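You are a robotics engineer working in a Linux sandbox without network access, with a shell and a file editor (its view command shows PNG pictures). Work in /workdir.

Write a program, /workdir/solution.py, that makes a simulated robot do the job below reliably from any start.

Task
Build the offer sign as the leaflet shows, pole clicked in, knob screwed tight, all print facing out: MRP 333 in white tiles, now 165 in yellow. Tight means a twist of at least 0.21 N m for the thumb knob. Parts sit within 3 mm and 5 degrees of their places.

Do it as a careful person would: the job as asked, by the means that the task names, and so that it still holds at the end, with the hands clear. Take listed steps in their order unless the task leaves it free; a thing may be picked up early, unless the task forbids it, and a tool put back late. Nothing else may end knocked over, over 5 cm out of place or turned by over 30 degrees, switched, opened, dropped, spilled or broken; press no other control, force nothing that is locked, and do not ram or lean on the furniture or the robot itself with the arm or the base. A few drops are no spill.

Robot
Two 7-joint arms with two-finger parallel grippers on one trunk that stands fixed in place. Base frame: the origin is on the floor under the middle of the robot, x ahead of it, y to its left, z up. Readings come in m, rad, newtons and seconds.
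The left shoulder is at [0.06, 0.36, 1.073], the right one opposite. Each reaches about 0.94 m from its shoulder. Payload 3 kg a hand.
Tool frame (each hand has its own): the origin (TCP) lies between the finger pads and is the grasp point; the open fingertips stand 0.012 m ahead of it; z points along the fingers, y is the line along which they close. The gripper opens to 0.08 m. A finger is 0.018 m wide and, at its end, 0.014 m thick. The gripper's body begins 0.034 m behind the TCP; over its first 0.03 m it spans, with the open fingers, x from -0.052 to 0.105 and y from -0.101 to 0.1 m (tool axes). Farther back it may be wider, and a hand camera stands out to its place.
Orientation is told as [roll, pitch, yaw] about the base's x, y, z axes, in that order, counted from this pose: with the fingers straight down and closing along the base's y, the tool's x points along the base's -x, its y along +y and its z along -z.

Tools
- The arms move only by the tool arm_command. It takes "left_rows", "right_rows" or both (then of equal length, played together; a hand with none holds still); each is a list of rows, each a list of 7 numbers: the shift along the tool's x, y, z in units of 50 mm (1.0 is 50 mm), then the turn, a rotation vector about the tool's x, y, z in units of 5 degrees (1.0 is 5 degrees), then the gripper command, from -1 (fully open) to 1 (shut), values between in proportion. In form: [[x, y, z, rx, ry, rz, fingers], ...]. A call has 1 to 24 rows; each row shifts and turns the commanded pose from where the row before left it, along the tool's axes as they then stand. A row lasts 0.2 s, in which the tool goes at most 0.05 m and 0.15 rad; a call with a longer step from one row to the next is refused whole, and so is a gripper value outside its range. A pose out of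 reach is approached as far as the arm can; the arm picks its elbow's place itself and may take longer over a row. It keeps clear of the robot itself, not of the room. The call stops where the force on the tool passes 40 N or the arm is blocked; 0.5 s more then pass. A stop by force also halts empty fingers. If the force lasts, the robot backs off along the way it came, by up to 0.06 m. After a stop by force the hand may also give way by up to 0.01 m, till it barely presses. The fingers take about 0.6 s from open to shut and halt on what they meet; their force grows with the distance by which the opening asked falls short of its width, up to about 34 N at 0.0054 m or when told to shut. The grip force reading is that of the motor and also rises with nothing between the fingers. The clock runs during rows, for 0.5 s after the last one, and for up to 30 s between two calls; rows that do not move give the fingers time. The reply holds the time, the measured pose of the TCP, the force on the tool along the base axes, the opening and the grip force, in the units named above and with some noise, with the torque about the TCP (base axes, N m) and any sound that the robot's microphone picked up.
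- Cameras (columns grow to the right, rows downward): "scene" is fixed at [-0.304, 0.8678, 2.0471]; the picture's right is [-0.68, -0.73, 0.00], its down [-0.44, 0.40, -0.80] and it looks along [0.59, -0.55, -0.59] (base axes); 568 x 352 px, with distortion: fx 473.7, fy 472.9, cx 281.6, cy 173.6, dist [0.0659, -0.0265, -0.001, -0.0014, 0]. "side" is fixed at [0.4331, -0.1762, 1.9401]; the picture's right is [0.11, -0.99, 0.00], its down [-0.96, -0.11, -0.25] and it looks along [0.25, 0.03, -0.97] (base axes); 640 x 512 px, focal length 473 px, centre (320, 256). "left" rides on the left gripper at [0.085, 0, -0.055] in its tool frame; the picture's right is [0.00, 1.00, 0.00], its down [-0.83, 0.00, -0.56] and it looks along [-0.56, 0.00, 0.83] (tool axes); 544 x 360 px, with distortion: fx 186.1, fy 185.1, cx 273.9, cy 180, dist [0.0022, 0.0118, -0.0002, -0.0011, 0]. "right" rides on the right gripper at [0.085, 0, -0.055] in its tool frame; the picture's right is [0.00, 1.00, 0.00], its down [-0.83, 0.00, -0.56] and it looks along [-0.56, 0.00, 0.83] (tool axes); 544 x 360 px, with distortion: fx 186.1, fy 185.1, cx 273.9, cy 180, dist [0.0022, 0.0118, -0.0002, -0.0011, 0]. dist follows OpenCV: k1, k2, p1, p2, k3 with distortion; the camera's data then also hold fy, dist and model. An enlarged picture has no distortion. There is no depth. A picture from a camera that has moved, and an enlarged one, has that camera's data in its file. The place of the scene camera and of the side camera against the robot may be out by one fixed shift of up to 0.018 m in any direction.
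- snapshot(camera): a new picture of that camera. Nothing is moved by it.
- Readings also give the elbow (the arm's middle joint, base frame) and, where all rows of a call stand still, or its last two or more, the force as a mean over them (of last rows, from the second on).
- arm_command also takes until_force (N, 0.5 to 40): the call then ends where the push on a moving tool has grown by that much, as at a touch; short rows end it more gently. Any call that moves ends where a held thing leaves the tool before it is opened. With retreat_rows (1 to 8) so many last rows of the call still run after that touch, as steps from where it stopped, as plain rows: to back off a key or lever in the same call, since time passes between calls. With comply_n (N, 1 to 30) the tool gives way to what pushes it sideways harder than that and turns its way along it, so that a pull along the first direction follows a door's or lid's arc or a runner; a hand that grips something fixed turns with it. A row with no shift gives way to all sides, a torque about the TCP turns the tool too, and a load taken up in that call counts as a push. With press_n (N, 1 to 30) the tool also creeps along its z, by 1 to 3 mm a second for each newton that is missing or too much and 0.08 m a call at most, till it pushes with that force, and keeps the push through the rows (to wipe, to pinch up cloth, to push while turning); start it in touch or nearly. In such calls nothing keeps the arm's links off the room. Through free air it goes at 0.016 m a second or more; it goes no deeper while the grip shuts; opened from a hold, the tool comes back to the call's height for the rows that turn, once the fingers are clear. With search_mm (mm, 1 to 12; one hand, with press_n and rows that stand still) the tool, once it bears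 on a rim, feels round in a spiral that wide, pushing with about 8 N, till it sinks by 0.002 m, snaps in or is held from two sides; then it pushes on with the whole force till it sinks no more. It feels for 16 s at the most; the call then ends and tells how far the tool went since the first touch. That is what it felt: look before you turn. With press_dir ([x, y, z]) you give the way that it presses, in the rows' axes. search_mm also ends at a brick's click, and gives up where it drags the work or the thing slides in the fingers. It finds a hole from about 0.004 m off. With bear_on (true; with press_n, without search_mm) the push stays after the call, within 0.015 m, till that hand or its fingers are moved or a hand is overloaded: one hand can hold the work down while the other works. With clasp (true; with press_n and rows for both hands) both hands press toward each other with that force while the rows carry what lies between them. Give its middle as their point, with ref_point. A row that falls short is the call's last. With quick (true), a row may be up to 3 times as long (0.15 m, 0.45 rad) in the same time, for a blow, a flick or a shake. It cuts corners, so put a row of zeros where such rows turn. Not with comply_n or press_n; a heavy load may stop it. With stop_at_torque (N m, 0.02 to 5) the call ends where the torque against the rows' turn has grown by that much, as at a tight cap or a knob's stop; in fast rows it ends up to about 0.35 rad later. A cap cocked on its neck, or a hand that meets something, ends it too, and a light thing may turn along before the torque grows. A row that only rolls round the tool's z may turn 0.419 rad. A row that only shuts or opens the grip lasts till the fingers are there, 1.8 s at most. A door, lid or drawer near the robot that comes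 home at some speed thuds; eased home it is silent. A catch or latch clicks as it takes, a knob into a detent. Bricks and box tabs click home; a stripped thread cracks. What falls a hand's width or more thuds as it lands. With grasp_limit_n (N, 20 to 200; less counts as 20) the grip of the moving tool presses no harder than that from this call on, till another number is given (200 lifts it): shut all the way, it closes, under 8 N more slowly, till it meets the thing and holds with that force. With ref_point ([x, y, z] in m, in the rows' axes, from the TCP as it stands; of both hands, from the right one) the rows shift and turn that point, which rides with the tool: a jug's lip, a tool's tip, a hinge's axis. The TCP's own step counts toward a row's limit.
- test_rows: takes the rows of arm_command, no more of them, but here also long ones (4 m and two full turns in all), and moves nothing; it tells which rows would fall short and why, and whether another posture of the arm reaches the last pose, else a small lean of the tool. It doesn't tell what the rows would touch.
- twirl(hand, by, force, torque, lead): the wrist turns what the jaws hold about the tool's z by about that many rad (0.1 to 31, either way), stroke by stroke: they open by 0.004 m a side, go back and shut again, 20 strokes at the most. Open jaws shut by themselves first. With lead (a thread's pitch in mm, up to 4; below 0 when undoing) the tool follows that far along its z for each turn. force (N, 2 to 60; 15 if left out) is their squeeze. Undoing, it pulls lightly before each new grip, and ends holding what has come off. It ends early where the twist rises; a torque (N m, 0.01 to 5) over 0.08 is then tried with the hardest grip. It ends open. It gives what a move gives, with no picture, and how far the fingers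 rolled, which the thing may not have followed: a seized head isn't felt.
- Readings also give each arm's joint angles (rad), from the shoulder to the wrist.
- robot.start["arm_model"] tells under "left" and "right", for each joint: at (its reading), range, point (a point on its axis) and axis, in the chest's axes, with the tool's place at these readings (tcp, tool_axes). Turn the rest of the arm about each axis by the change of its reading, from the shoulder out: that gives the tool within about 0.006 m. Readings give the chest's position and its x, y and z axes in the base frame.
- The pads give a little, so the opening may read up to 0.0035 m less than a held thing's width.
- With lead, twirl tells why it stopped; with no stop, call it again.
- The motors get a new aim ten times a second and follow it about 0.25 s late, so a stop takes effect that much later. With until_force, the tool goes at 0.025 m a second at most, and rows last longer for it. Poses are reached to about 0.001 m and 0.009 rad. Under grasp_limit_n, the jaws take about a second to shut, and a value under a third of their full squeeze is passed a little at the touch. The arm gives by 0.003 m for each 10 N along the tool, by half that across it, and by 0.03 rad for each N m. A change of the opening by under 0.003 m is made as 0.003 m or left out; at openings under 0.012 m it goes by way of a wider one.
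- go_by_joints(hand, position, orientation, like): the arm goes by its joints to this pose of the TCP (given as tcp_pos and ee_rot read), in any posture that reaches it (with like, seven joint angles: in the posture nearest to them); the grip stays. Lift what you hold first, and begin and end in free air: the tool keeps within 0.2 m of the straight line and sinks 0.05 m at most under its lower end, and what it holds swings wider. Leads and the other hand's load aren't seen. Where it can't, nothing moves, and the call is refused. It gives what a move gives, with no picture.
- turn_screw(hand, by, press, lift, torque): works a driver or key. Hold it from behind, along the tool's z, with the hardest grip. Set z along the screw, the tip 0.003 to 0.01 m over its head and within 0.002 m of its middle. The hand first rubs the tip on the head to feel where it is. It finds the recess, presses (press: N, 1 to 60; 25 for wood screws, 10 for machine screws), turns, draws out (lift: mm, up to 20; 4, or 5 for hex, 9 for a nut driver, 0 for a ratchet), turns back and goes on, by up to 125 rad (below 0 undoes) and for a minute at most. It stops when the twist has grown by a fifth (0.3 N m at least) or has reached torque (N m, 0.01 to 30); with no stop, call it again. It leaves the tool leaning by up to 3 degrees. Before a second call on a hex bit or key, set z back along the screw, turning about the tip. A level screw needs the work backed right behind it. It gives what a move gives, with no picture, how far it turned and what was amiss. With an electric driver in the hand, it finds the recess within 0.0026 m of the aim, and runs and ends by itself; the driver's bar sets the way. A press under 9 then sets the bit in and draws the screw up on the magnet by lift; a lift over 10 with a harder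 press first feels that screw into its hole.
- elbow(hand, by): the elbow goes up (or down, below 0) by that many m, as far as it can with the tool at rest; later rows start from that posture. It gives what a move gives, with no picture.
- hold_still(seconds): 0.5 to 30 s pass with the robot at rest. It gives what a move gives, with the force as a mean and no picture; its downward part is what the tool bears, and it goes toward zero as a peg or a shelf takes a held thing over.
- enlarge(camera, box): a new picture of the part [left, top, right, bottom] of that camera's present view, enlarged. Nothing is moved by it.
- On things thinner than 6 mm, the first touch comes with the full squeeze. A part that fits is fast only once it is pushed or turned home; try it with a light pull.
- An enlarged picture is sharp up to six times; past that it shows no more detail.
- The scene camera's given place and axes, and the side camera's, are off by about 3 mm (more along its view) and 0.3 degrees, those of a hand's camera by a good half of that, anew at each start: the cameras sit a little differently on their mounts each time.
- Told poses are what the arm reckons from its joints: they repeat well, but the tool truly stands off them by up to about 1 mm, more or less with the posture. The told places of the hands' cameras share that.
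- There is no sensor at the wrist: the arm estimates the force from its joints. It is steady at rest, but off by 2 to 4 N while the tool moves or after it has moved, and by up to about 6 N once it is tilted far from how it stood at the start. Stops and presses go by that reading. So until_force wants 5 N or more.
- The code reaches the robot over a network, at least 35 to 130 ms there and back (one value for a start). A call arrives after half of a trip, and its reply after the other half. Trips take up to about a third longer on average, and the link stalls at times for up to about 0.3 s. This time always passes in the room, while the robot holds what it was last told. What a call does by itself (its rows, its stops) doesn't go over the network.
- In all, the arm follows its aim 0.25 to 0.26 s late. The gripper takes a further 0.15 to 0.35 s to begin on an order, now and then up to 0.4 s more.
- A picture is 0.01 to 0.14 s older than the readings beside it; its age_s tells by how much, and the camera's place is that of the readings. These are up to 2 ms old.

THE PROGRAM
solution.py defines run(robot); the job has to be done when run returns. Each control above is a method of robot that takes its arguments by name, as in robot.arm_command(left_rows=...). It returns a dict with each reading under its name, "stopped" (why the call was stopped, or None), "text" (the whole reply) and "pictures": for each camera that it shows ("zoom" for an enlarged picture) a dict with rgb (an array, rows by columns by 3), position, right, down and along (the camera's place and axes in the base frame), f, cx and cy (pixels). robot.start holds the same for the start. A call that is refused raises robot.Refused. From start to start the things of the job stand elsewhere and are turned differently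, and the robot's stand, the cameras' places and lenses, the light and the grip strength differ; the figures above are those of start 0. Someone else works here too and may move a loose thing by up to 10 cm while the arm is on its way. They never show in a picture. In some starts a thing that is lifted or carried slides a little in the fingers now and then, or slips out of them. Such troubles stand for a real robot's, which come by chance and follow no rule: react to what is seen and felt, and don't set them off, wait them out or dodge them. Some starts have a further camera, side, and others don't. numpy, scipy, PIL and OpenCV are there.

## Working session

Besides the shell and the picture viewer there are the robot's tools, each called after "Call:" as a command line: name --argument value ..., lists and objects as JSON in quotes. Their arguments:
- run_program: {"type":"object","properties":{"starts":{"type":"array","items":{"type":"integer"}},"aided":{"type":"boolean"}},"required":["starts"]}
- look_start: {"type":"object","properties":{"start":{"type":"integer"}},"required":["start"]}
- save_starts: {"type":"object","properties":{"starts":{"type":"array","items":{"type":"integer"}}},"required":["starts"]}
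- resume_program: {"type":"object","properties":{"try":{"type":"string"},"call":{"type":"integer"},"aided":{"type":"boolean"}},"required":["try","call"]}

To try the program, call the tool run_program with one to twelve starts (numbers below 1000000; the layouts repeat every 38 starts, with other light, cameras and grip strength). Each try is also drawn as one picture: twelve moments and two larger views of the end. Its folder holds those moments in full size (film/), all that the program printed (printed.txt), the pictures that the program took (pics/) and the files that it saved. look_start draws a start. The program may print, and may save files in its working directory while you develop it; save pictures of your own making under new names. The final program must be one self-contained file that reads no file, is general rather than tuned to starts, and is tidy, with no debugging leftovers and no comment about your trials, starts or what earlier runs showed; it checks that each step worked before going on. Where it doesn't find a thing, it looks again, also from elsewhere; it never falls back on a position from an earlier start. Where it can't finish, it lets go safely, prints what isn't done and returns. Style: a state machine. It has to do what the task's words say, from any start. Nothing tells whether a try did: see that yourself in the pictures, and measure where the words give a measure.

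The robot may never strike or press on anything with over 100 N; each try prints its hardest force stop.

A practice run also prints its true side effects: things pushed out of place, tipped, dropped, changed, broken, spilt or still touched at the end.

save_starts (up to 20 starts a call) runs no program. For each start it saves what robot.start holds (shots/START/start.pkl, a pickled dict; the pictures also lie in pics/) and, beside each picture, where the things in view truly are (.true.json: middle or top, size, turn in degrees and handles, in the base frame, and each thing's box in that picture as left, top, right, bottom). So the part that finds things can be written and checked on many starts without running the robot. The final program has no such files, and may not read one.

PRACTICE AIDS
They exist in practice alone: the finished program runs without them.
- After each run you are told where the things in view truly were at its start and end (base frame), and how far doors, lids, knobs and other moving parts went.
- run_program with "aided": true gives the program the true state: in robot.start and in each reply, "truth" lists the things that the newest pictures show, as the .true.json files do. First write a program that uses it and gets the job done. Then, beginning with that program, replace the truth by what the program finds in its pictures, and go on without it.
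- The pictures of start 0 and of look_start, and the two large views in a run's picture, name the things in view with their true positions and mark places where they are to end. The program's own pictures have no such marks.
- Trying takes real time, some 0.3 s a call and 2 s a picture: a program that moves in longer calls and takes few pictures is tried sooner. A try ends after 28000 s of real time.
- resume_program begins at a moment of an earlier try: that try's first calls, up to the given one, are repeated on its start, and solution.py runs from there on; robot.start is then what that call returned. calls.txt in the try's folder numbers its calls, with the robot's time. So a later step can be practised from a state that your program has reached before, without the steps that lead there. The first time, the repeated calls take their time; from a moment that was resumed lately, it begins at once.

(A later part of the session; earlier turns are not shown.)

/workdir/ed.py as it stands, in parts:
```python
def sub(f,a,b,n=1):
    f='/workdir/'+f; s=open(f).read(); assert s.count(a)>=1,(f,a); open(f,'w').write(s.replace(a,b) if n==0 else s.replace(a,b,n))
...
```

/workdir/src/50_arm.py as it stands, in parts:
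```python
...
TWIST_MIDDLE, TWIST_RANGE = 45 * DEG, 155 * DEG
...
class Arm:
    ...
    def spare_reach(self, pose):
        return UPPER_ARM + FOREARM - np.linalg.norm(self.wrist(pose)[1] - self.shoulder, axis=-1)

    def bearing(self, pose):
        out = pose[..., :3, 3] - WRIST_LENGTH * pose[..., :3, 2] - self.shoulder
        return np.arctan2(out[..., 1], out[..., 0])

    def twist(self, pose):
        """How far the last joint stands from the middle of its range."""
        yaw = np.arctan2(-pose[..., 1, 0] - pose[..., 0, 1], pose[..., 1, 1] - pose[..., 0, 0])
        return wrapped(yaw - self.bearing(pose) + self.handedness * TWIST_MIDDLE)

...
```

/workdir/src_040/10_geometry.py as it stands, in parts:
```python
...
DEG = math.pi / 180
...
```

```bash
cd /workdir && sed -n '330,490p' runs/043_start198/log.txt | cut -c1-175
```

```text
#594 1104s/1417s carry 
      way [[357, 65, 263], [410, 59, 282], [527, 49, 138], [604, -16, 110]]
#597 1110s/1427s align 
      o118 fit parts holder 0.61 moved [ 0.1  0.6 -0.8] 0.2deg  err [ 1.7  0.  -0.5] h0 tilt0 
      go failed left [ 378.9 -312.7 1024.3] miss [ 1.3 76.4 12.5] 9.5deg spare 120 twist 124 swing [ -0.3 -64.    0. ] q [-0.75, -1.07, 1.74, 1.96, 0.12, 0.54, 1.13]
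      go failed left [ 516.7 -194.1 1053.1] miss [-5.3 -0.7 -2.6] 1.6deg spare 217 twist 45 swing [-40.  -33.2   0. ] q [-2.1, -0.36, 2.85, 2.0, -0.81, -0.18, 0.83]
      o119 side 0.69 bias [-0.6 -0.8  1.5] span 277 slant 76 yaw -26
      o120 held disc 2 0.43/0.43/0.52 moved [-0.3  2.3 -0. ] 0.4deg  err [-0.2  0.9  0.6] h180 tilt0
#613 1132s/1454s insert 
       right arm_command #614 ['stopped in row 6 (right hand): touch; the commanded pose now'] [0.6, -1.9, -0.3] 0.0042
   SETBACK the disc did not go in height 16.2
#614 1133s/1457s recover 
      replan True parts holder cost 1.35
#617 1137s/1461s carry 
      way [[607, -16, 106], [561, -17, 128], [496, -35, 109]]
#620 1145s/1472s align 
      o121 fit parts holder 0.64 moved [ 0.7 -1.  -0.2] 0.1deg  err [ 2.5 -1.  -0.6] h0 tilt0 
      o122 side 0.66 bias [ 0.  -2.3  1.5] span 283 slant 79 yaw -0
      o123 held disc 2 0.42/0.42/0.45 moved [ 0.4 -2.6  0.2] 0.5deg  err [ 1.  -1.1  0.6] h-180 tilt0
#626 1154s/1488s insert 
       right arm_command #627 ['stopped in row 5 (right hand): touch; the commanded pose now'] [1.1, -1.5, -0.5] 0.0042
   SETBACK the disc did not go in height 16.3
#627 1155s/1490s recover 
      replan True parts holder cost 1.41
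#630 1159s/1495s carry 
      way [[495, -35, 106], [526, 26, 116], [562, 23, 107], [609, -1, 115], [600, -15, 108]]
#636 1176s/1519s align 
      o124 fit parts holder 0.70 moved [-0.5  0.8  0.1] 0.2deg  err [ 1.9 -0.2 -0.5] h-0 tilt0 
      go failed left [ 378.9 -313.3 1023.1] miss [ 0.5 48.3  8.3] 6.2deg spare 120 twist 123 swing [ -0.6 -64.    0. ] q [-0.9, -0.85, 1.94, 1.84, -0.39, 0.61, 1.53]
      go failed left [ 503.9 -179.1 1016.9] miss [-124.5  -85.8   14.5] 48.0deg spare 243 twist 45 swing [-49.4 -40.7   0. ] q [-0.9, -0.85, 1.94, 1.84, -0.39, 0.61, 1.53]
      o125 side 0.76 bias [-0.6 -1.   1.2] span 335 slant 78 yaw -25
      o126 held disc 2 0.37/0.37/0.37 moved [-0.1 -0.4 -0.6] 0.1deg  err [0.9 0.  0.7] h180 tilt0
#652 1195s/1549s insert 
       right arm_command #653 ['stopped in row 6 (right hand): touch; the commanded pose now'] [-0.5, -0.6, 0.2] 0.0042
   SETBACK the disc did not go in height 15.6
#653 1196s/1551s recover 
      replan True parts holder cost 1.42
#656 1200s/1555s carry 
      way [[599, -14, 106], [528, -27, 127], [488, -35, 109]]
#659 1208s/1570s align 
      o127 fit parts holder 0.62 moved [-0.2 -0.7  0.2] 0.0deg  err [ 1.7 -0.8 -0.3] h-0 tilt0 
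      o128 side 0.70 bias [-0.4 -0.9  1.8] span 282 slant 79 yaw -25
      o129 held disc 2 0.38/0.38/0.36 moved [-0.1  0.3  1. ] 0.1deg  err [-0.2  0.8  1.3] h-179 tilt0
#669 1220s/1587s insert 
      height 1.4 [-2.  -2.   8.6]
#670 1222s/1590s release 
#673 1226s/1594s approach right disc  lean 0 cost 1.02 -> frame
      o130 fit disc 0.87 moved [-1.5 -0.1  0.1] 1.1deg  err [-0.6  0.3  0.2] h-180 tilt0 
      o131 fit disc 0.82 moved [-0.4 -0.1  0. ] 0.7deg  err [-1.   0.2  0.2] h-179 tilt0 
#681 1242s/1605s grasp 
      gap 4.2
#689 1251s/1611s carry 
      way [[491, -37, 99], [404, 15, 290], [353, 64, 273]]
#691 1256s/1626s align 
      o132 fit frame 0.56 moved [-0.1 -0.7  0.5] 0.4deg  err [ 0.9 -0.2  0.5] h-0 tilt0 
      o133 side 0.63 bias [-0.1 -1.9  1.8] span 332 slant 79 yaw -4
      o134 held disc 2 0.52/0.52/0.37 moved [-0.1 -0.8  0.8] 0.2deg  err [ 1.  -0.5  0.9] h180 tilt0
#701 1266s/1641s insert 
      height 0.2 [-2.1 -1.6  7. ]
#702 1269s/1645s release 
#705 1273s/1649s verify 
      o135 fit frame 0.69 moved [-1.9  2.8 -0.7] 0.4deg  err [-1.2  2.6 -0.7] h-1 tilt0 
      o136 fit disc 0.36 moved [-0.1  0.   0.2] 0.3deg  err [-2.1  2.  -1. ] h180 tilt0 
   SETBACK the disc is the other way round 
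#706 1273s/1650s recover 
#709 1277s/1652s approach right disc  lean 9 cost 2.29 -> parts holder
      o137 fit disc 0.48 moved [ 3.2 -0.4  0.1] 0.5deg  err [ 1.1  1.6 -0.9] h-0 tilt0 
      o138 fit disc 0.47 moved [-0.  -0.2  0. ] 0.2deg  err [ 1.1  1.4 -0.9] h-1 tilt0 
#715 1286s/1659s grasp 
      gap 4.2
#720 1292s/1665s carry 
      way [[350, 65, 263], [359, 97, 267], [435, 98, 234], [599, -16, 109]]
#723 1298s/1676s align 
      o139 fit parts holder 0.64 moved [-0.5  0.5 -0.3] 0.6deg  err [ 1.2 -0.3 -0.7] h0 tilt0 
      go failed left [ 378.6 -315.  1023.6] miss [ 1.9 56.3  8.9] 7.1deg spare 117 twist 124 swing [  0.2 -64.    0. ] q [0.59, 0.58, 0.87, 1.76, -1.58, 1.36, 1.97]
      go failed left [ 501.9 -179.2 1017.3] miss [-121.4  -79.5   15.2] 48.0deg spare 245 twist 46 swing [-48.9 -41.3   0. ] q [0.59, 0.58, 0.87, 1.76, -1.58, 1.36, 1.97]
      o140 side 0.74 bias [-0.8 -1.3  1.4] span 336 slant 78 yaw -25
      o141 held disc 2 0.51/0.51/0.66 moved [-0.3  0.6  0.7] 0.4deg  err [0.  1.  0.1] h0 tilt0
#739 1316s/1701s insert 
       right arm_command #740 ['stopped in row 6 (right hand): touch; the commanded pose now'] [-1.6, -0.8, -0.3] 0.0042
   SETBACK the disc did not go in height 15.9
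#740 1317s/1703s recover 
      replan True parts holder cost 1.29
#743 1321s/1708s carry 
      go failed left [ 380.  500. 1160.] miss [  2.3 -15.7  -4.9] 0.9deg spare 488 twist -35 swing [-26.9 -58.2   0. ] q [0.44, -0.94, -1.04, 2.48, -2.86, -0.57, 1.88]
      way [[601, -16, 105], [603, 39, 116], [513, 12, 105], [519, -5, 123], [494, -37, 108]]
#751 1344s/1738s align 
      o142 fit parts holder 0.56 moved [ 0.7 -1.  -0.2] 0.3deg  err [ 1.9 -1.4 -0.8] h0 tilt0 
      o143 side 0.66 bias [-0.3 -2.2  1.1] span 285 slant 79 yaw 1
      o144 held disc 2 0.54/0.54/0.64 moved [-0.6  0.7 -0.3] 0.4deg  err [ 0.7 -1.3  0.5] h-0 tilt0
#757 1351s/1750s insert 
       right arm_command #758 ['stopped in row 6 (right hand): touch; the commanded pose now'] [-0.9, -0.5, -0.8] 0.0042
   SETBACK the disc did not go in height 15.7
#758 1353s/1752s recover 
      replan True parts holder cost 1.31
#761 1357s/1756s carry 
      way [[496, -36, 105], [539, 6, 118], [605, -16, 108]]
#764 1365s/1769s align 
      o145 fit parts holder 0.65 moved [-1.3  1.2  0. ] 0.1deg  err [ 0.6 -0.2 -0.8] h0 tilt0 
      go failed left [ 377.9 -314.2 1022.9] miss [-0.2 38.5  6.6] 5.1deg spare 119 twist 123 swing [ -0.5 -64.    0. ] q [-0.83, -1.14, 1.78, 1.81, 0.11, 0.59, 1.25]
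      o146 side 0.69 bias [-0.4 -0.4  1. ] span 276 slant 77 yaw -25
      o147 held disc 2 0.55/0.56/0.67 moved [0.1 2.4 0.2] 0.2deg  err [0.  0.5 0.4] h-0 tilt0
#777 1380s/1791s insert 
       right arm_command #778 ['stopped in row 6 (right hand): touch; the commanded pose now'] [-0.3, -0.8, -0.4] 0.0042
   SETBACK the disc did not go in height 15.8
#778 1382s/1793s recover 
      replan True parts holder cost 1.34
#781 1385s/1798s carry 
      go failed left [ 380.  500. 1160.] miss [  4.3 -24.2  -6.5] 0.9deg spare 486 twist -35 swing [-27.2 -57.9   0. ] q [0.65, -1.21, -0.9, 2.5, 2.76, -0.57, -3.64]
      way [[607, -16, 105], [607, 39, 115], [509, 12, 105], [511, -5, 122], [486, -37, 108]]
#789 1410s/1833s align 
      o148 fit parts holder 0.58 moved [ 1.1 -0.8 -0.1] 0.1deg  err [ 1.7 -1.  -0.9] h0 tilt0 
      o149 side 0.69 bias [-0.1 -0.5  1.4] span 282 slant 80 yaw -24
      o150 held disc 2 0.53/0.53/0.68 moved [-0.   1.9  0.2] 0.2deg  err [0.7 0.2 0.9] h-0 tilt1
#799 1421s/1849s insert 
      height 1.2 [-4.6 -2.5  8.9]
#800 1423s/1852s release 
#803 1427s/1856s approach right disc  lean 0 cost 1.28 -> frame
      go failed left [ 380.  500. 1160.] miss [  32.5 -468.9 -120. ] 19.5deg spare 487 twist -35 swing [-27. -58.   0.] q [-0.52, -0.62, 1.38, 2.89, 0.04, -0.57, 0.33]
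      o151 fit disc 0.46 moved [-1.6 -0.2  0.1] 0.8deg  err [-1.4 -0.7 -1.3] h1 tilt3 
      o152 fit disc 0.72 moved [ 0.7 -0.1  0. ] 1.8deg  err [-0.7 -0.8 -1.3] h3 tilt3 
#814 1447s/1870s grasp 
      gap 4.2
#822 1456s/1878s carry 
      way [[494, -37, 99], [491, 35, 160], [445, -3, 213], [450, -45, 121], [398, 16, 319], [351, 62, 274]]
#828 1470s/1920s align 
      o153 fit frame 0.14 moved [-2.1  1.  -0.6] 1.1deg  err [ 23.6 -10.4  -0.6] h17 tilt0 FAILED
   SETBACK the frame is not where it was 
#830 1470s/1921s recover 
#832 1472s/1925s search foot
      way [[351, 62, 274], [351, 62, 312]]
      way [[351, 62, 312], [433, 57, 267], [785, -253, 284]]
      o154 find foot 0.42 [689.9 2.5 875.7] h-20.9 t0.0  err [-0.4  0.5 -0.1] h0 tilt0 7s
      o155 find foot 0.47 [689.9 2.4 875.7] h-20.8 t0.0  err [-0.4  0.3 -0.1] h0 tilt0 5s
      look_for foot True 0.51  err [-0.4  0.3  0.1] h0 tilt0
      replan False frame cost 0.00
#840 1490s/1967s carry 
      way [[785, -253, 284], [368, 1, 285], [338, 17, 274]]
#843 1502s/1982s align 
      o156 fit frame 0.54 moved [ 0.3 -1.  -0.2] 0.2deg  err [ 0.4 -0.7 -0.2] h-0 tilt0 
      o157 side 0.54 bias [-0.5 -1.6  1. ] span 272 slant 78 yaw -21
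      o158 held disc 2 0.55/0.68/0.61 moved [ 0.6  2.1 -4.4] 5.5deg  err [ 0.4 -0.5  0.5] h0 tilt5
      replan False frame cost 0.03
#848 1509s/1992s insert 
      height 0.2 [-2.3 -2.   7.2]
#849 1511s/1996s release 
#852 1515s/2000s verify 
      o159 fit frame 0.61 moved [-1.2  2.5 -0.8] 0.1deg  err [-0.8  1.8 -0.8] h-0 tilt0 
      o160 fit disc 0.67 moved [-0.1 -0.9  0.3] 1.1deg  err [-0.7  1.6 -1. ] h-0 tilt0 
      misfit 0.9 0.3 1.1
#853 1515s/2001s inspect 
      o161 fit frame 0.50 moved [ 0.6 -1.1 -0.3] 0.6deg  err [-0.3  0.8 -0.3] h0 tilt0 
      o162 fit yellow tile 0.86 moved [ 0.   0.4 -0.2] 0.4deg  err [-0.4  0.9 -0.6] h1 tilt0 
      o163 fit yellow tile 0.89 moved [-0.7  0.1  1. ] 0.5deg  err [-1.   0.9  0.4] h1 tilt0 
      o164 fit yellow tile 0.90 moved [-1.1  0.6  1.5] 0.1deg  err [-1.2  1.6  0.7] h0 tilt0 
      o165 fit white tile 0.88 moved [-0.2 -0.3  0.3] 0.6deg  err [-0.9  1.3 -0.1] h1 tilt0 
      o166 fit white tile 0.89 moved [-0.7 -0.3  0.9] 0.6deg  err [-0.8  0.8  0.4] h1 tilt0 
      o167 fit white tile 0.90 moved [-0.8  0.7  1.1] 0.7deg  err [-0.2  1.4  0.4] h0 tilt0 
      o168 fit name plate 0.84 moved [ 1.3 -0.3  0. ] 0.9deg  err [ 0.8  1.5 -0.5] h0 tilt0 
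      o169 fit disc 0.63 moved [-0.5 -0.2  1.1] 0.3deg  err [-0.7  1.   0.1] h0 tilt0 
#866 1524s/2014s finish 
```

```bash
cd /workdir && cat src/50_arm.py
```

```text
# ---------------------------------------------------------------------------
# The arms: reach, motion, grip and the hands' cameras.
# ---------------------------------------------------------------------------

class Setback(Exception):
    """A step did not go as it should."""


class NoWay(Setback):
    """An arm cannot get to where it is wanted."""


class Bump(Setback):
    """An arm has met something where its way should have been free."""


DOWN = np.diag([-1.0, 1.0, -1.0, 1.0])
FULL_OPENING, RELEASE = 0.08, 9 * MM
STIFFNESS, WARY_TOUCH = 2000.0, 18
SIGHT = 20 * DEG
WRIST_LENGTH, WRIST_OFFSET, UPPER_ARM, FOREARM, ELBOW_CRANK = 0.207, 0.088, 0.3266, 0.3928, 0.215
TWIST_MIDDLE, TWIST_RANGE = 45 * DEG, 155 * DEG


def camera_pose(picture):
    pose = shift(*picture["position"])
    pose[:3, :3] = Rotation.from_matrix(np.c_[picture["right"], picture["down"], picture["along"]]).as_matrix()
    return pose


def swing_of(pose):
    """Rotation vector that swings the fingers from straight down to where they point."""
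    return unit(np.cross(-EZ, pose[:3, 2])) * math.acos(min(1.0, max(-1.0, -pose[2, 2])))


class Arm:
    def __init__(self, robot, side):
        start = robot.start
        self.robot, self.side = robot, side
        self.handedness = 1 if side == "left" else -1
        self.shoulder = np.array(start["chest position"]) + np.array(start["arm_model"][side]["point"][0])
        self.heard_snap, self.wary, self.grip, self.failures = False, False, None, []
        self.read(start)
        self.aim, self.opening, self.easy_posture = self.pose, FULL_OPENING, self.joints
        picture = start["pictures"][side]
        self.told_mount = self.mount = invert(self.pose) @ camera_pose(picture)
        self.focal, self.centre = picture["f"], np.array([picture["cx"], picture["cy"]])
        self.picture_size = np.array(picture["rgb"].shape[1::-1])
        self.white = (1.0, 1.0, 1.0)
        self.rest = shift(0.38, self.handedness * 0.5, 1.16) @ DOWN

    def read(self, reply):
        side = self.side
        self.pose = shift(*reply[side + "_tcp_pos"]) @ DOWN
        self.pose[:3, :3] = Rotation.from_euler("xyz", reply[side + "_ee_rot"]).as_matrix() @ DOWN[:3, :3]
        self.gap, self.force = reply[side + "_finger_gap"], np.array(reply[side + "_wrist_force"])
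        self.joints = list(reply[side + "_joint angles"])
        self.heard_snap |= any(line.startswith("heard") and ("snap" in line or "click" in line)
                               for line in reply.get("text", "").splitlines())
        return reply

    def call(self, control, **arguments):
        try:
            return getattr(self.robot, control)(**arguments)
        except self.robot.Refused as refusal:
            raise Setback(f"{control} was refused: {refusal}") from None

    # Reach.  The first four also take stacks of poses.

    def wrist(self, pose):
        """The wrist's two joints: the one on the tool's axis, and the one that the forearm holds."""
        axis = pose[..., :3, 2]
        roll = pose[..., :3, 3] - WRIST_LENGTH * axis
        out = roll - self.shoulder
        return roll, roll - WRIST_OFFSET * unit(out - axis * np.sum(out * axis, axis=-1, keepdims=True))

    def spare_reach(self, pose):
        return UPPER_ARM + FOREARM - np.linalg.norm(self.wrist(pose)[1] - self.shoulder, axis=-1)

    def bearing(self, pose):
        out = pose[..., :3, 3] - WRIST_LENGTH * pose[..., :3, 2] - self.shoulder
        return np.arctan2(out[..., 1], out[..., 0])

    def twist(self, pose):
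        """How far the last joint stands from the middle of its range."""
        yaw = np.arctan2(-pose[..., 1, 0] - pose[..., 0, 1], pose[..., 1, 1] - pose[..., 0, 0])
        return wrapped(yaw - self.bearing(pose) + self.handedness * TWIST_MIDDLE)

    def reaches(self, pose, spare=0.012):
        return self.spare_reach(pose) > spare and abs(self.twist(pose)) < TWIST_RANGE

    def within_reach(self, pose, spare=0.02):
        """The pose, drawn level toward the shoulder as far as need be."""
        inward = unit((self.shoulder - pose[:3, 3]) * (1, 1, 0))
        for _ in range(6):
            pose = nudged(pose, inward * max(spare - self.spare_reach(pose), 0))
        return pose

    def forearm(self, pose):
        """Centres of balls that cover the wrist and the forearm, which bulges to the left."""
        roll, bend = self.wrist(pose)
        for _ in range(2):
            span = min(float(np.linalg.norm(bend - self.shoulder)), UPPER_ARM + FOREARM - 1e-4)
            out = unit(bend - self.shoulder)
            along = (UPPER_ARM ** 2 - FOREARM ** 2 + span ** 2) / (2 * span)
            elbow = self.shoulder + out * along + unit(EZ - out * out[2]) * math.sqrt(max(UPPER_ARM ** 2 - along ** 2, 0))
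            ahead = unit(bend - elbow)
            ahead = unit(ahead - ELBOW_CRANK * unit(EZ - ahead * ahead[2]))
            left = unit(np.cross(ahead, pose[:3, 2]))
            left *= math.copysign(1, left @ np.cross(EZ, ahead))
            bend = roll - WRIST_OFFSET * np.cross(pose[:3, 2], left)
        balls = np.array([(0, 0), (0, 0.07), (0.09, 0.06), (0.16, 0.04), (0.23, 0), (0.3, 0)])
        return np.vstack([roll, bend + balls @ (-ahead, left)])

    # Motion

    def turning(self, start, end):
        """A bound on the angle that the tool turns through on its way."""
        yaws = [self.twist(pose) + self.bearing(pose) for pose in (start, end)]
        swing = float(np.linalg.norm(swing_of(end) - swing_of(start)))
        return swing + abs(yaws[1] - yaws[0]) + 0.3 * abs(self.bearing(end) - self.bearing(start))

    def length(self, start, end):
        """A bound on how far a point of the hand goes on its way."""
        return distance(start, end) + 0.13 * self.turning(start, end)

    def path(self, start, end, shares):
        """Poses on the straight way; the tool turns the way round that its last joint allows."""
        swings, twists = (swing_of(start), swing_of(end)), (self.twist(start), self.twist(end))
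        poses = []
        for share in shares:
            pose = shift(*start[:3, 3] + (end[:3, 3] - start[:3, 3]) * share)
            pose = pose @ turn(swings[0] + (swings[1] - swings[0]) * share)
            twist = twists[0] + (twists[1] - twists[0]) * share
            poses.append(pose @ turn(EZ, twist - self.twist(pose @ DOWN)) @ DOWN)
        return poses

    def follow(self, poses, touch=None, **options):
        """Runs through the poses, one in each row, or up to a touch of so many newtons.  Gives the last reply."""
        grip = 1 - 2 * self.opening / FULL_OPENING
        if touch:
            options["until_force"] = touch
        for first in range(0, len(poses), 24):
            batch = poses[first:first + 24]
            steps = [invert(start) @ end for start, end in zip([self.aim, *batch], batch)]
            rows = [[*step[:3, 3] / 0.05, *rotation_between(np.eye(4), step) / (5 * DEG), grip] for step in steps]
            reply = self.read(self.call("arm_command", **{self.side + "_rows": np.array(rows).tolist()}, **options))
            self.aim = batch[-1]
            halted = reply["stopped"] or not near(self.pose, self.aim, 8 * MM, 1.3 * DEG)
            if halted or not near(self.pose, self.aim, 2 * MM, DEG):
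                self.aim = self.pose
            if halted:
                break
        return reply

    def move(self, goal, stride, touch):
        """Goes by a straight line, easing in and out."""
        rows = max(distance(self.aim, goal) / stride, self.turning(self.aim, goal) / 0.125)
        speeds = np.ones(math.ceil(rows + 1e-9))
        if rows > 1.5 and stride > 0.01:
            speeds = np.r_[0.5, np.ones(math.ceil(rows - 1)), 0.5]
        return self.follow(self.path(self.aim, goal, np.cumsum(speeds) / speeds.sum()), touch)

    def go(self, *goals, stride=0.04, touch=None):
        """A move through free air, from goal to goal; it has to arrive.  After a bump it is slow and ends at a touch."""
        for goal in goals:
            slack = 1 if goal is goals[-1] else 2.5
            for _ in range(3):
                self.lift_elbow()
                stopped = self.move(goal, stride, touch or WARY_TOUCH * self.wary)["stopped"]
                if stopped:
                    bumped = "left the tool" not in stopped
                    self.wary |= bumped
                    raise (Bump if bumped else Setback)(f"the {self.side} arm was stopped: {stopped}")
                if near(self.pose, goal, slack * 4 * MM, slack * 2.5 * DEG):
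                    break
            else:
                raise NoWay(f"the {self.side} arm fell short")

    def lift_elbow(self):
        """Raises the elbow if it has swung far out to the side."""
        if abs(math.sin(self.joints[1]) * math.sin(self.joints[2])) > 0.6:
            with suppress(Setback):
                self.read(self.call("elbow", hand=self.side, by=0.2))

    def contorted(self):
        return max(abs(angle) for angle in self.joints[:6:2]) > 1.9

    def unwind(self):
        """From near its rest, goes there by its joints and takes up its usual posture, if it can."""
        with suppress(Setback):
            self.read(self.call("go_by_joints", hand=self.side, position=self.rest[:3, 3].tolist(),
                                orientation=[0.0, 0.0, 0.0], like=self.easy_posture))
        self.aim = self.pose

    def creep(self, move, touch=None, stride=0.004):
        """Shifts the tool slowly.  Gives whether it was stopped."""
        rows = math.ceil(np.linalg.norm(move) / stride + 1e-9)
        poses = [nudged(self.aim, np.array(move) * (row + 1) / rows) for row in range(rows)]
        return bool(self.follow(poses, touch)["stopped"])

    def settle(self, goal, point=(0, 0, 0), within=0.35 * MM):
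        """Trims the pose until the point, given in tool axes, is where the goal puts it."""
        for _ in range(5):
            rotation = rotation_between(self.pose, goal)
            askew = np.linalg.norm(rotation) > 0.6 * DEG
            if not askew and np.linalg.norm(carry(goal, point) - carry(self.pose, point)) < within:
                break
            rotation = rotation * askew
            miss = carry(goal, point) - carry(nudged(self.pose, rotation=rotation), point)
            self.go(nudged(self.aim, miss, rotation), stride=0.008)

    def press(self, force, **options):
        """Presses straight down with so many newtons and keeps the push."""
        self.follow([self.aim] * 10, press_n=force, press_dir=(self.pose[:3, :3].T @ -EZ).tolist(), **options)

    def ease(self):
        """Takes back the push that the tool bears down with."""
        for _ in range(3):
            if self.force[2] < 5:
                break
            self.follow([raised(self.aim, self.force[2] / STIFFNESS)])
        self.aim = self.pose

    def rise(self, height=0.028):
        self.go(self.within_reach(raised(self.aim, height), 0.003), stride=0.012)

    def set_opening(self, opening):
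        if opening != self.opening:
            self.opening = opening
            self.follow([self.aim])

    def open_a_little(self):
        self.set_opening(min(self.gap + RELEASE, FULL_OPENING))

    def empty(self):
        return self.gap < 1.5 * MM

    def holds(self):
        """Whether the fingers stand as far apart as their grip wants."""
        return abs(self.gap - self.grip.width) < min(2.5 * MM, self.grip.width / 2)

    def twirl(self, angle, squeeze, torque):
        """Screws in what is between the fingers and ends open.  Gives whether the torque was reached."""
        reply = self.read(self.call("twirl", hand=self.side, by=angle, force=squeeze, torque=torque, lead=THREAD_PITCH))
        self.aim, self.opening = self.pose, self.gap
        return "rose to the torque" in (reply["stopped"] or "")

    # Camera

    def camera(self, pose=None):
        return (self.pose if pose is None else pose) @ self.mount

    def picture(self, left, top, right, bottom):
        """An enlarged View of a part of the camera's picture."""
        box = [int(round(value)) for value in (left, top, right, bottom)]
        picture = self.call("enlarge", camera=self.side, box=box)["pictures"]["zoom"]
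        self.pose = camera_pose(picture) @ invert(self.told_mount)
        blockers = [(finger_shape(round(self.gap / MM)), self.pose)]
        return View(picture["rgb"], self.camera(), picture["f"], (picture["cx"], picture["cy"]), blockers, self.white)

    def viewpoint(self, target, span, slant, yaw):
        """The pose from which the camera, slanted from the upright, has the target so far ahead."""
        pose = turn(EZ, yaw) @ turn(EY, SIGHT - slant) @ DOWN
        return nudged(pose, target - carry(pose, self.mount[:3, 3] + span * np.array([-math.sin(SIGHT), 0, math.cos(SIGHT)])))

    def faces(self, points):
        """Whether most of the points lie within the camera's picture."""
        local = carry(invert(self.camera()), points)
        return np.mean((self.focal * abs(local[:, :2]) < local[:, 2:] * self.picture_size / 2).all(axis=1)) > 0.7

    def look_at(self, points, margin=6 * MM, most=6.0):
        """The closest View that shows the points."""
        local = carry(invert(self.camera()), points)
        depth = np.maximum(local[:, 2:], 0.02)
        pixels, margin = self.centre + self.focal * local[:, :2] / depth, self.focal * margin / depth
        low = np.clip((pixels - margin).min(axis=0), 0, self.picture_size)
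        high = np.clip((pixels + margin).max(axis=0), 0, self.picture_size)
        half = self.picture_size / 2 * max(((high - low) / self.picture_size).max(), 1 / most)
        middle = np.clip((low + high) / 2, half, self.picture_size - half)
        return self.picture(*(middle - half), *(middle + half))

    def calibrate(self):
        """Finds how the camera truly sits on the hand, and its white, from the look of the fingers."""
        marks = finger_marks(self.gap)
        views = [self.look_at(carry(self.pose, half), 9 * MM) for half in np.split(marks.points, 2)]
        for view in views:
            view.blockers = []
        camera = views[0].camera
        match = fit(marks, self.pose, views, freedoms(camera, (3, 3, 5), (0.3, 0.3, 0.3)), pivot=camera[:3, 3], tries=20)
        if match.score < 0.6:
            return False
        self.mount = invert(match.pose) @ camera
        backs = [[(8.8 * MM, side * (self.gap / 2 + 12 * MM), z * MM) for z in range(-3, 7)] for side in (-1, 1)]
        white = np.median([view.sample(view.rgb, view.project(carry(match.pose, back))[0])
                           for view, back in zip(views, backs)], axis=(0, 1))
        self.white = np.maximum(white, 40) / 190
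        return True
```

```bash
cd /workdir && grep -h "go failed" runs/039_*/log.txt runs/043_*/log.txt | cut -c1-170 | awk '{print}' | head -70; for d in runs/039_* runs/043_*; do echo -n "$d $(grep -c 'go failed' $d/log.txt); "; done
```

```text
      go failed right [ 777.6 -111.4 1096.5] miss [  65.9 -226.3    6.2] 4.9deg spare 47 twist -57 swing [ 1.3 -9.9  0. ] q [0.07, 0.71, -0.08, 0.99, 0.05, 1.26, -0.04]
      go failed left [ 644.7    4.2 1042.5] miss [-74.2  -4.6   0.4] 0.6deg spare 167 twist 98 swing [  7.2 -27.    0. ] q [0.13, 0.17, 0.58, 2.04, -0.71, 0.79, 1.41]
      go failed right [ 576.7 -483.1  906.2] miss [  4.7 113.1  33.3] 30.4deg spare 343 twist 8 swing [ 15.5 -26.8   0. ] q [-2.85, -0.3, 2.48, 2.31, -1.65, -0.57, 0.51]
      go failed right [ 576.2 -482.5  906.2] miss [ 11.2 105.4  31.9] 19.6deg spare 323 twist 24 swing [ 21.9 -21.9   0. ] q [-2.83, -0.34, 2.46, 2.26, -1.72, -0.58, 0.62
      go failed right [ 577.1 -483.9  906.2] miss [27.9 85.5 26. ] 31.3deg spare 357 twist -10 swing [  8.  -29.9   0. ] q [-2.84, -0.4, 2.45, 2.18, -1.74, -0.58, 0.83]
      go failed right [ 380. -500. 1160.] miss [  80.5    6.9 -103.9] 2.8deg spare 436 twist -11 swing [ -0.1 -31.5   0. ] q [-0.81, -0.2, 0.22, 2.35, -2.5, -0.57, 2.04]
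      go failed right [ 733.    23.1 1124.2] miss [   8.  -168.6  -63.6] 1.1deg spare 43 twist 102 swing [ -0.2 -17.    0. ] q [0.03, 0.39, 0.33, 1.67, -0.3, 0.83, -2.65]
      go failed right [ 380. -500. 1160.] miss [ 4.  15.6 -4.6] 0.9deg spare 487 twist 35 swing [ 27.1 -58.2   0. ] q [0.43, -0.93, -1.04, 2.48, -2.84, -0.57, 1.85]
      go failed right [ 771.5 -117.7 1124.1] miss [  44.2 -162.6   29.9] 7.2deg spare 38 twist 105 swing [-1.6 -8.9  0. ] q [-0.11, 0.67, 0.4, 0.96, -0.29, 1.4, -2.87]
      go failed left [ 380.  500. 1160.] miss [ 12.5 -21.9  -4.1] 1.2deg spare 482 twist -37 swing [-28.1 -57.    0. ] q [0.48, -0.93, -1.05, 2.46, -2.86, -0.57, 1.86]
      go failed right [ 714.5 -149.1 1084.8] miss [-42.   55.4  -0.2] 3.4deg spare 171 twist -79 swing [ -5.8 -27.4   0. ] q [0.02, 0.2, 0.45, 1.92, -0.56, 0.7, 0.97]
      go failed left [695.7 -42.3 920.2] miss [ 0.1 -2.2 43.6] 1.4deg spare 162 twist 78 swing [ -4.3 -45.1   0. ] q [1.3, 0.75, -0.79, 1.86, 0.11, 0.04, 0.65]
      go failed left [695.8 -42.5 920.7] miss [-1.6 -0.7 33.6] 0.3deg spare 150 twist 77 swing [ -3.5 -37.    0. ] q [1.17, 0.69, -0.65, 1.8, 0.1, 0.22, 0.56]
      go failed right [697.1 -42.7 921.8] miss [-1.5  1.2 29.9] 0.9deg spare 187 twist -83 swing [ -3.4 -37.    0. ] q [0.94, 0.52, -0.52, 1.92, -0.57, 0.26, 1.17]
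      go failed right [698.2 -42.  921.8] miss [-1.8 -1.1 42.2] 0.6deg spare 197 twist -85 swing [ -4.6 -45.1   0. ] q [0.83, 0.48, -0.42, 1.9, -1.1, 0.27, 1.61]
      go failed right [ 762.   -70.7 1120.2] miss [-24.7 -53.6   7.2] 3.0deg spare 41 twist 15 swing [17.6 -3.8  0. ] q [-0.32, 0.56, 0.79, 1.38, -0.12, 1.19, -1.01]
      go failed left [ 380.  500. 1160.] miss [  37.2 -172.5  -39.8] 14.4deg spare 487 twist -35 swing [-26.6 -58.1   0. ] q [0.22, -1.0, 0.0, 3.03, 1.58, 0.18, -1.92]
      go failed right [ 742.2  -45.9 1096.7] miss [ -26.8 -258.7   50.6] 1.0deg spare 52 twist -71 swing [ -0.1 -10.    0. ] q [0.14, 0.2, -0.06, 1.66, -0.01, 1.1, 0.11]
      go failed left [707.8 234.3 972.9] miss [31.9 -5.5 82.3] 0.2deg spare 138 twist -34 swing [ 0. -0.  0.] q [-0.1, 0.49, 0.37, 1.46, -0.18, 1.22, -1.28]
      go failed right [ 692.  -126.8 1085.9] miss [-16.2   5.1  -0.3] 0.3deg spare 190 twist -70 swing [ -0.7 -28.    0. ] q [0.05, 0.15, 0.35, 1.99, -0.44, 0.6, 0.73]
      go failed right [ 737.8   51.1 1097.1] miss [  5.2 -54.1   8.7] 1.6deg spare 50 twist -62 swing [  5.3 -19.3   0. ] q [0.47, 0.52, 0.03, 1.36, -0.14, 0.93, 0.32]
      go failed right [ 739.6   44.3 1023.9] miss [-18.6 -79.9 -95. ] 80.3deg spare 43 twist 42 swing [56.9 15.6 -0. ] q [0.36, 0.85, 0.29, 1.18, -0.59, 1.32, -1.04]
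      go failed right [ 674.6   50.  1125.6] miss [  45.3  -86.8 -182. ] 110.9deg spare 98 twist -83 swing [  0. -25.   0.] q [0.35, 0.83, 0.3, 1.18, -0.58, 1.34, -1.05]
      go failed left [757.7 334.8 973.2] miss [   0.2 -113.1   80.6] 0.8deg spare 100 twist -43 swing [ 0. -0.  0.] q [0.14, 0.54, 0.08, 1.35, -0.04, 1.25, -1.36]
      go failed right [ 582.1  338.7 1004.4] miss [ -58.8 -246.3   45.5] 25.7deg spare 20 twist -112 swing [ -2.3 -64.    0. ] q [0.73, 0.17, 0.14, 2.05, -1.1, 0.69, 1.4]
      go failed right [ 380. -500. 1160.] miss [ 3.2  6.2 -1.6] 0.9deg spare 492 twist 32 swing [ 24.9 -58.8   0. ] q [0.41, -0.92, -1.03, 2.47, -2.85, -0.57, 1.89]
      go failed left [ 713.   -39.2 1085.6] miss [ 40.4 328.   -3.8] 13.7deg spare 79 twist 97 swing [  7.3 -27.    0. ] q [-0.34, 0.27, 0.48, 1.88, -0.37, 0.57, 0.38]
      go failed right [ 735.9  -27.2 1146.8] miss [ 22.4 -73.7  -5.9] 3.9deg spare 28 twist 43 swing [34.8  9.2 -0. ] q [0.25, 0.64, -0.08, 1.05, 0.68, 1.48, -1.66]
      go failed left [ 670.1  -10.6 1043. ] miss [-12.  190.7  20.3] 4.9deg spare 147 twist 90 swing [  3.8 -27.7   0. ] q [0.33, 0.06, -0.03, 2.16, -0.35, 0.48, 0.63]
      go failed left [758.7 285.1 972.6] miss [-0.2  0.3 79. ] 0.2deg spare 96 twist -39 swing [ 0. -0.  0.] q [0.76, 0.7, -0.93, 1.38, 0.57, 1.33, -1.76]
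      go failed left [ 682.8 -105.  1042.9] miss [ 97.5 502.2 -34.6] 7.1deg spare 80 twist 95 swing [  3.6 -27.8   0. ] q [0.85, 0.7, -1.04, 1.79, 1.02, 0.64, -0.67]
      go failed left [ 669.3  -35.5 1043.3] miss [-64.3  80.7 -11.3] 0.7deg spare 145 twist 78 swing [ -2.2 -27.9   0. ] q [-0.31, 0.2, 0.87, 2.12, -0.73, 0.55, 1.0]
      go failed left [599.3 601.8 905. ] miss [  30.9 -649.9  124. ] 172.8deg spare 286 twist -0 swing [ -7.  -28.5   0. ] q [1.78, 0.93, -1.13, 1.99, 1.1, -0.08, -3.16]
      go failed left [ 696.6  -14.2 1085.7] miss [-46.  136.8 -18.9] 1.0deg spare 126 twist 74 swing [ -2.5 -27.9   0. ] q [0.14, 0.1, 0.25, 2.12, -0.38, 0.5, 0.6]
      go failed left [ 733.1   91.1 1120.3] miss [ -49.4 -177.4   17.8] 3.8deg spare 44 twist -31 swing [-9.   0.8  0. ] q [0.45, 0.77, 0.28, 0.8, -0.07, 1.49, -0.94]
      go failed right [ 725.1    1.1 1104.2] miss [ -30.8 -234.3  -25.6] 47.5deg spare 43 twist -13 swing [ 8.6 -5.1  0. ] q [0.07, 0.2, 0.13, 1.84, -0.03, 0.93, 0.02]
      go failed left [708.2 284.3 971.2] miss [30.9 -5.9 83. ] 0.2deg spare 145 twist -38 swing [ 0. -0.  0.] q [-0.04, 0.44, 0.2, 1.51, -0.09, 1.2, -1.4]
      go failed left [ 675.9  -41.4 1084.7] miss [-56.  145.3 -58.7] 1.6deg spare 124 twist 81 swing [ -0.6 -28.    0. ] q [1.39, 0.17, -0.96, 2.23, -0.19, 0.39, 0.58]
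      go failed left [ 380.  500. 1160.] miss [ 60.7 -72.3 -53. ] 9.1deg spare 526 twist -2 swing [ -1.8 -59.    0. ] q [-2.83, 0.9, 2.25, 2.9, -1.78, 0.06, 0.88]
      go failed left [ 665.6  113.9 1043.4] miss [ -8.6 155.8  -2.3] 6.9deg spare 226 twist 57 swing [ -5.6 -27.4   0. ] q [0.11, 0.04, 0.04, 2.29, -0.12, 0.33, 0.17]
      go failed left [621.6 646.9 905.1] miss [15.2  4.7 16.5] 21.0deg spare 73 twist -2 swing [23.  39.8 -0. ] q [0.43, 0.92, -1.0, 1.59, 0.22, 1.2, -0.86]
      go failed left [ 654.1   71.5 1042.8] miss [-68.4  43.2 -10.7] 1.0deg spare 268 twist 64 swing [ -9.4 -48.1   0. ] q [-0.3, 0.02, 0.64, 2.3, -1.77, 0.13, 1.87]
      go failed left [ 647.    22.4 1042.9] miss [ 62.1 370.1   9.5] 9.4deg spare 200 twist 67 swing [ -5.4 -27.5   0. ] q [-0.92, 0.22, 0.88, 2.12, -0.28, 0.4, 0.1]
      go failed left [ 636.3   22.8 1025.3] miss [-0.1 -3.7  5.2] 2.0deg spare 271 twist -110 swing [-12.4 -58.1   0. ] q [1.94, 1.73, -1.64, 2.1, 2.09, 0.75, -3.64]
      go failed left [ 635.7   23.1 1036.5] miss [-1.8 -3.2  2.3] 1.5deg spare 272 twist -110 swing [-12.4 -58.1   0. ] q [1.94, 1.73, -1.65, 2.12, 2.1, 0.77, -3.65]
      go failed left [ 635.7   23.1 1036.5] miss [-2.8 -3.1  2.9] 1.5deg spare 272 twist -110 swing [-12.4 -58.1   0. ] q [1.94, 1.73, -1.65, 2.12, 2.1, 0.77, -3.65]
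      go failed left [ 635.7   23.1 1036.5] miss [-4.4 -4.2  1.8] 1.6deg spare 272 twist -110 swing [-12.4 -58.1   0. ] q [1.95, 1.72, -1.65, 2.12, 2.09, 0.77, -3.64]
      go failed left [ 635.7   23.1 1036.5] miss [-5.1 -4.6  2.5] 1.5deg spare 272 twist -110 swing [-12.4 -58.1   0. ] q [1.95, 1.72, -1.65, 2.12, 2.1, 0.76, -3.64]
      go failed left [ 635.7   23.1 1036.5] miss [-5.4 -4.8  1.5] 1.5deg spare 272 twist -110 swing [-12.4 -58.1   0. ] q [1.95, 1.72, -1.65, 2.12, 2.1, 0.76, -3.64]
      go failed left [ 635.7   23.1 1036.5] miss [-4.8 -4.4  2. ] 1.4deg spare 272 twist -110 swing [-12.4 -58.1   0. ] q [1.95, 1.72, -1.65, 2.12, 2.09, 0.77, -3.65]
      go failed left [ 635.7   23.1 1036.5] miss [-4.5 -4.4  2.2] 1.3deg spare 272 twist -110 swing [-12.4 -58.1   0. ] q [1.95, 1.72, -1.65, 2.12, 2.1, 0.76, -3.65]
      go failed left [ 677.2   50.6 1085.8] miss [-36.2 137.6 -20.7] 4.2deg spare 178 twist 62 swing [ -5.8 -27.4   0. ] q [1.67, 1.44, -1.84, 2.13, 1.59, 1.33, -0.65]
      go failed left [ 652.2   46.7 1042.5] miss [-39.2  72.   20.8] 2.6deg spare 194 twist 85 swing [  3.4 -27.8   0. ] q [0.28, 0.02, 0.16, 2.2, -0.48, 0.55, 0.88]
      go failed left [ 683.    -9.7 1084.5] miss [-60.8   1.2   2. ] 1.0deg spare 128 twist 88 swing [  3.5 -27.8   0. ] q [1.68, 0.44, -1.16, 1.9, 0.12, 0.68, 0.67]
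      go failed left [ 698.9   76.8 1119.6] miss [ -62.9 -163.5  -46. ] 5.2deg spare 58 twist -14 swing [ 0. -0.  0.] q [0.68, 0.6, -0.04, 1.2, 0.02, 1.34, -0.89]
      go failed left [ 643.1  -73.5 1043.3] miss [-30.6 339.3 -19. ] 1.9deg spare 141 twist 82 swing [ -2.  -27.9   0. ] q [-0.21, -0.06, 0.37, 2.45, -0.19, 0.26, 0.29]
      go failed left [ 701.6   42.9 1120.3] miss [-77.6 -41.  -29.9] 0.9deg spare 56 twist -25 swing [-9.   0.6  0. ] q [-0.1, 0.41, 0.76, 1.62, -0.16, 1.14, -0.97]
      go failed right [ 692.8  -66.  1148.9] miss [ -25.5 -201.9 -165.2] 4.8deg spare 47 twist 16 swing [ 0. -0.  0.] q [0.25, 0.3, -0.11, 1.91, 0.04, 0.96, -1.46]
      go failed left [ 378.9 -312.7 1024.3] miss [ 1.3 76.4 12.5] 9.5deg spare 120 twist 124 swing [ -0.3 -64.    0. ] q [-0.75, -1.07, 1.74, 1.96, 0.12, 0.54, 1.13]
      go failed left [ 516.7 -194.1 1053.1] miss [-5.3 -0.7 -2.6] 1.6deg spare 217 twist 45 swing [-40.  -33.2   0. ] q [-2.1, -0.36, 2.85, 2.0, -0.81, -0.18, 0.83]
      go failed left [ 378.9 -313.3 1023.1] miss [ 0.5 48.3  8.3] 6.2deg spare 120 twist 123 swing [ -0.6 -64.    0. ] q [-0.9, -0.85, 1.94, 1.84, -0.39, 0.61, 1.53]
      go failed left [ 503.9 -179.1 1016.9] miss [-124.5  -85.8   14.5] 48.0deg spare 243 twist 45 swing [-49.4 -40.7   0. ] q [-0.9, -0.85, 1.94, 1.84, -0.39, 0.61, 1.53
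      go failed left [ 378.6 -315.  1023.6] miss [ 1.9 56.3  8.9] 7.1deg spare 117 twist 124 swing [  0.2 -64.    0. ] q [0.59, 0.58, 0.87, 1.76, -1.58, 1.36, 1.97]
      go failed left [ 501.9 -179.2 1017.3] miss [-121.4  -79.5   15.2] 48.0deg spare 245 twist 46 swing [-48.9 -41.3   0. ] q [0.59, 0.58, 0.87, 1.76, -1.58, 1.36, 1.97]
      go failed left [ 380.  500. 1160.] miss [  2.3 -15.7  -4.9] 0.9deg spare 488 twist -35 swing [-26.9 -58.2   0. ] q [0.44, -0.94, -1.04, 2.48, -2.86, -0.57, 1.88]
      go failed left [ 377.9 -314.2 1022.9] miss [-0.2 38.5  6.6] 5.1deg spare 119 twist 123 swing [ -0.5 -64.    0. ] q [-0.83, -1.14, 1.78, 1.81, 0.11, 0.59, 1.25]
      go failed left [ 380.  500. 1160.] miss [  4.3 -24.2  -6.5] 0.9deg spare 486 twist -35 swing [-27.2 -57.9   0. ] q [0.65, -1.21, -0.9, 2.5, 2.76, -0.57, -3.64]
      go failed left [ 380.  500. 1160.] miss [  32.5 -468.9 -120. ] 19.5deg spare 487 twist -35 swing [-27. -58.   0.] q [-0.52, -0.62, 1.38, 2.89, 0.04, -0.57, 0.33]
      go failed left [ 697.7   83.7 1104.7] miss [-203.3 -185.  -147.4] 90.5deg spare 67 twist 3 swing [ 0. -0.  0.] q [0.7, 0.38, 0.13, 1.86, -0.05, 0.9, -1.87]
      go failed left [ 859.5  177.8 1012.4] miss [-1.   0.6  4.9] 0.5deg spare 45 twist 112 swing [ 29.7 -29.7   0. ] q [0.35, 0.81, -0.03, 1.14, -0.78, 1.0, 1.49]
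runs/039_start161 1; runs/039_start167 5; runs/039_start174 1; runs/039_start178 0; runs/039_start179 0; runs/039_start181 0; runs/039_start182 0; runs/039_start184 1; runs/039_start186 0; runs/039_start187 0; runs/039_start188 0; runs/039_start189 0; runs/043_start190 9; runs/043_start191 3; runs/043_start192 8; runs/043_start193 3; runs/043_start194 4; runs/043_start195 4; runs/043_start196 13; runs/043_start197 3; runs/043_start198 13; runs/043_start200 3; 
```

```bash
cd /workdir && cat > v/e6.py <<'EOF'
from ed import *
sub('src/50_arm.py', "TWIST_MIDDLE, TWIST_RANGE = 45 * DEG, 155 * DEG", "TWIST_MIDDLE, TWIST_RANGE, MOST_ACROSS = 45 * DEG, 155 * DEG, 62 * DEG")
sub('src/50_arm.py', """        return self.spare_reach(pose) > spare and abs(self.twist(pose)) < TWIST_RANGE
""", """        across = -self.handedness * self.bearing(pose)
        return self.spare_reach(pose) > spare and abs(self.twist(pose)) < TWIST_RANGE and across < MOST_ACROSS
""")
EOF
PYTHONPATH=. python3 v/e6.py && grep -n "reaches(" src/*.py && cat src/65_grips.py
```

```text
src/50_arm.py:91:    def reaches(self, pose, spare=0.012):
src/70_eyes.py:52:            if arm.reaches(pose, 0.015) and world.lowest(arm, pose) > floor:


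# ---------------------------------------------------------------------------
# Grips: the usual ones, and makeshifts for parts that have fallen.
# ---------------------------------------------------------------------------

MAKESHIFT = 2.5
KNOB_GRASP, KNOB_LOOSE = 21.0, 6.0
ALL_ROUND = range(-180, 180, 15)

# pose: the tool in the part's axes.  short: how far above the end of a slot the part has to be let go.
# feel: how far past the pose the fingertips feel for what the part lies on.
Grip = namedtuple("Grip", "pose width opening cost short feel")


def grip(point, spin, lean, width, opening, cost=0.0, back=0.0, roll=0.0, short=0.0, feel=0.0):
    """With no spin or roll the fingers close along the part's x, and the camera and the lean are to its front."""
    pose = at(point) @ turn(EY, roll * DEG) @ turn(EZ, spin * DEG) @ turn(EX, lean * DEG)
    pose = pose @ turn(EZ, math.pi / 2) @ DOWN @ at((0, 0, -back))
    return Grip(pose, width * MM, opening * MM, cost, short * MM, feel * MM)


def tip_depth(lean):
    """How many mm the fingertips reach below the TCP when the fingers lean by so many degrees."""
    sine, cosine = abs(math.sin(lean * DEG)), math.cos(lean * DEG)
    return max(5.5 * sine + 12 * cosine, 8.9 * sine + 9.3 * cosine)


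def edge_grips(width, height, opening):
    """A tile in a row is held by the upper ends of its sides, so that the fingers clear its neighbours."""
    return [grip((0, 2.5 - 12 * math.sin(lean * DEG), height - 8 + tip_depth(lean)), 0, lean, width - 1, opening,
                 (abs(lean - 28) - lean) / 100, short=9) for lean in (28, 21, 35, 42, 49)]


def face_grips(point, cost=0.0, back=0.0, leans=range(-45, 46, 9), short=0.0):
    """A card is pinched by its faces, with the TCP drawn back from the point along the fingers."""
    return [grip(point, spin, way * lean, 3.5, 16, cost, back, short=short)
            for spin, way in ((90, 1), (270, -1)) for lean in leans]


def knob_grips():
    """Round its head: from above, from the side of the boss, or with the very tips of the fingers."""
    above = [((0, 0, KNOB_GRASP), lean, 0, 0.0) for lean in (0, 10, 20, 27, 34, 40)]
    aside = [((0, 0, 17), lean, 2.5, 0.2) for lean in (40, 50)]
    below = [((0, 0, 11), lean, 2.5, 0.2) for lean in (130, 140)]
    tips = [((0, 0, 17), lean, 8, 0.8) for lean in (30, 35, 40, 45, 52, 59)]
    return [grip(point, 0, side * lean, 27.2, 46, cost, back)
            for point, lean, back, cost in above + aside + below + tips for side in {1, -1}]


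def tip_grips(x, z, roll, width, thickness=3.8, cost=0.0):
    """A part that lies flat is taken across its width with the fingertips."""
    grips, hover = [], 0.6 + thickness / 3.8
    for face, tilt, (spin, way) in product((1, -1), (0, 20, -20, 31, -31, 38, -38, 46, -46), ((0, 1), (180, -1))):
        point = (x, face * (thickness / 2 - hover - tip_depth(tilt)), z)
        grips.append(grip(point, spin, way * face * (90 - tilt), width - 1, min(width + 9, 79.5), MAKESHIFT + cost,
                          roll=roll, short=9 * (thickness < 5), feel=hover + 1.4))
    return grips


def card_makeshifts(width, height):
    """Across a card that lies flat, and by the faces at any corner or side of one that stands or leans."""
    grips = []
    for span, length, roll in ((width, height, 0), (height, width, 90)):
        for inset, cost in ((length / 2, 0.0), (11, 0.1), (1.5, 0.5)) if span < 72 else ():
            for along in {length / 2 - inset, inset - length / 2}:
                grips += tip_grips(*((along, height / 2) if roll else (0, height / 2 + along)), roll, span, cost=cost)
    for x, z in set(product((-1, 0, 1), repeat=2)) - {(0, 0)}:
        leans = [lean for lean in ALL_ROUND if abs(wrapped(lean * DEG - math.atan2(x, z))) < 62 * DEG]
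        grips += face_grips((x * (width / 2 - 3), 0, height / 2 + z * (height / 2 - 3)), MAKESHIFT, leans=leans, short=9)
    return grips


GRIPS = {
    FOOT: [grip((0, 0, 40), spin, lean, 25.5, 50) for spin in (0, 90, 270) for lean in range(-30, 31, 10)],
    POLE: [grip((0, 0, 158), 0, lean, 16, 40) for lean in range(-40, 41, 10)],
    FRAME: [grip((0, 0, 110), 180, lean, 23.7, 46) for lean in (-17, -9, 0, 10, 20)]
           + [grip((0, 0, 110), 0, lean, 23.7, 46, 0.6) for lean in (17, 9, 0, -10, -20)]
           + [grip((0, -6.8, 112), spin, lean, 37.3, 56, 0.8) for spin in (90, 270) for lean in range(-27, 28, 9)],
    KNOB: knob_grips(),
    YELLOW_TILE: edge_grips(40, 61, 42.7) + face_grips((0, 0, 58), 0.5),
    WHITE_TILE: edge_grips(30, 43, 38) + face_grips((0, 0, 42), 0.5),
    PLATE: [each for x in (0, 12, -12, 25, -25, -38) for each in face_grips((x, 0, 42), abs(x) / 100)],
    DISC: face_grips((0, 0, 55), back=16),
}
MAKESHIFTS = {
    POLE: [each for z, cost in ((125, 0.0), (158, 0.1), (85, 0.1), (50, 0.3), (15, 0.8))
           for each in tip_grips(0, z, 0, 17, 16, cost)],
    FRAME: [grip(point, spin, lean, width, width + 18, MAKESHIFT + cost) for spin in (0, 180) for lean in ALL_ROUND
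            for point, width, cost in (((0, 0, 110), 23.7, 0.0), ((0, 3, 85), 23.7, 0.0), ((-105.5, -63, 26), 2.9, 1.0),
                                       ((-105.5, -4, 40), 2.9, 1.0), ((105.5, -4, 40), 2.9, 1.0))],
    KNOB: [grip((0, 0, 17), 0, lean, 27.2, 42, MAKESHIFT, back) for lean in ALL_ROUND for back in (1, 8)],
    YELLOW_TILE: card_makeshifts(40, 61),
    WHITE_TILE: card_makeshifts(30, 43),
    PLATE: card_makeshifts(110, 45),
    DISC: [each for roll in (0, 22, -22, 44, -44) for each in tip_grips(0, 55, roll, 72, cost=abs(roll) / 100)]
          + face_grips((0, 0, 55), MAKESHIFT, 27, range(-135, 136, 15), 9) + face_grips((0, 0, 4), MAKESHIFT, 0, range(120, 241, 15)),
}
```

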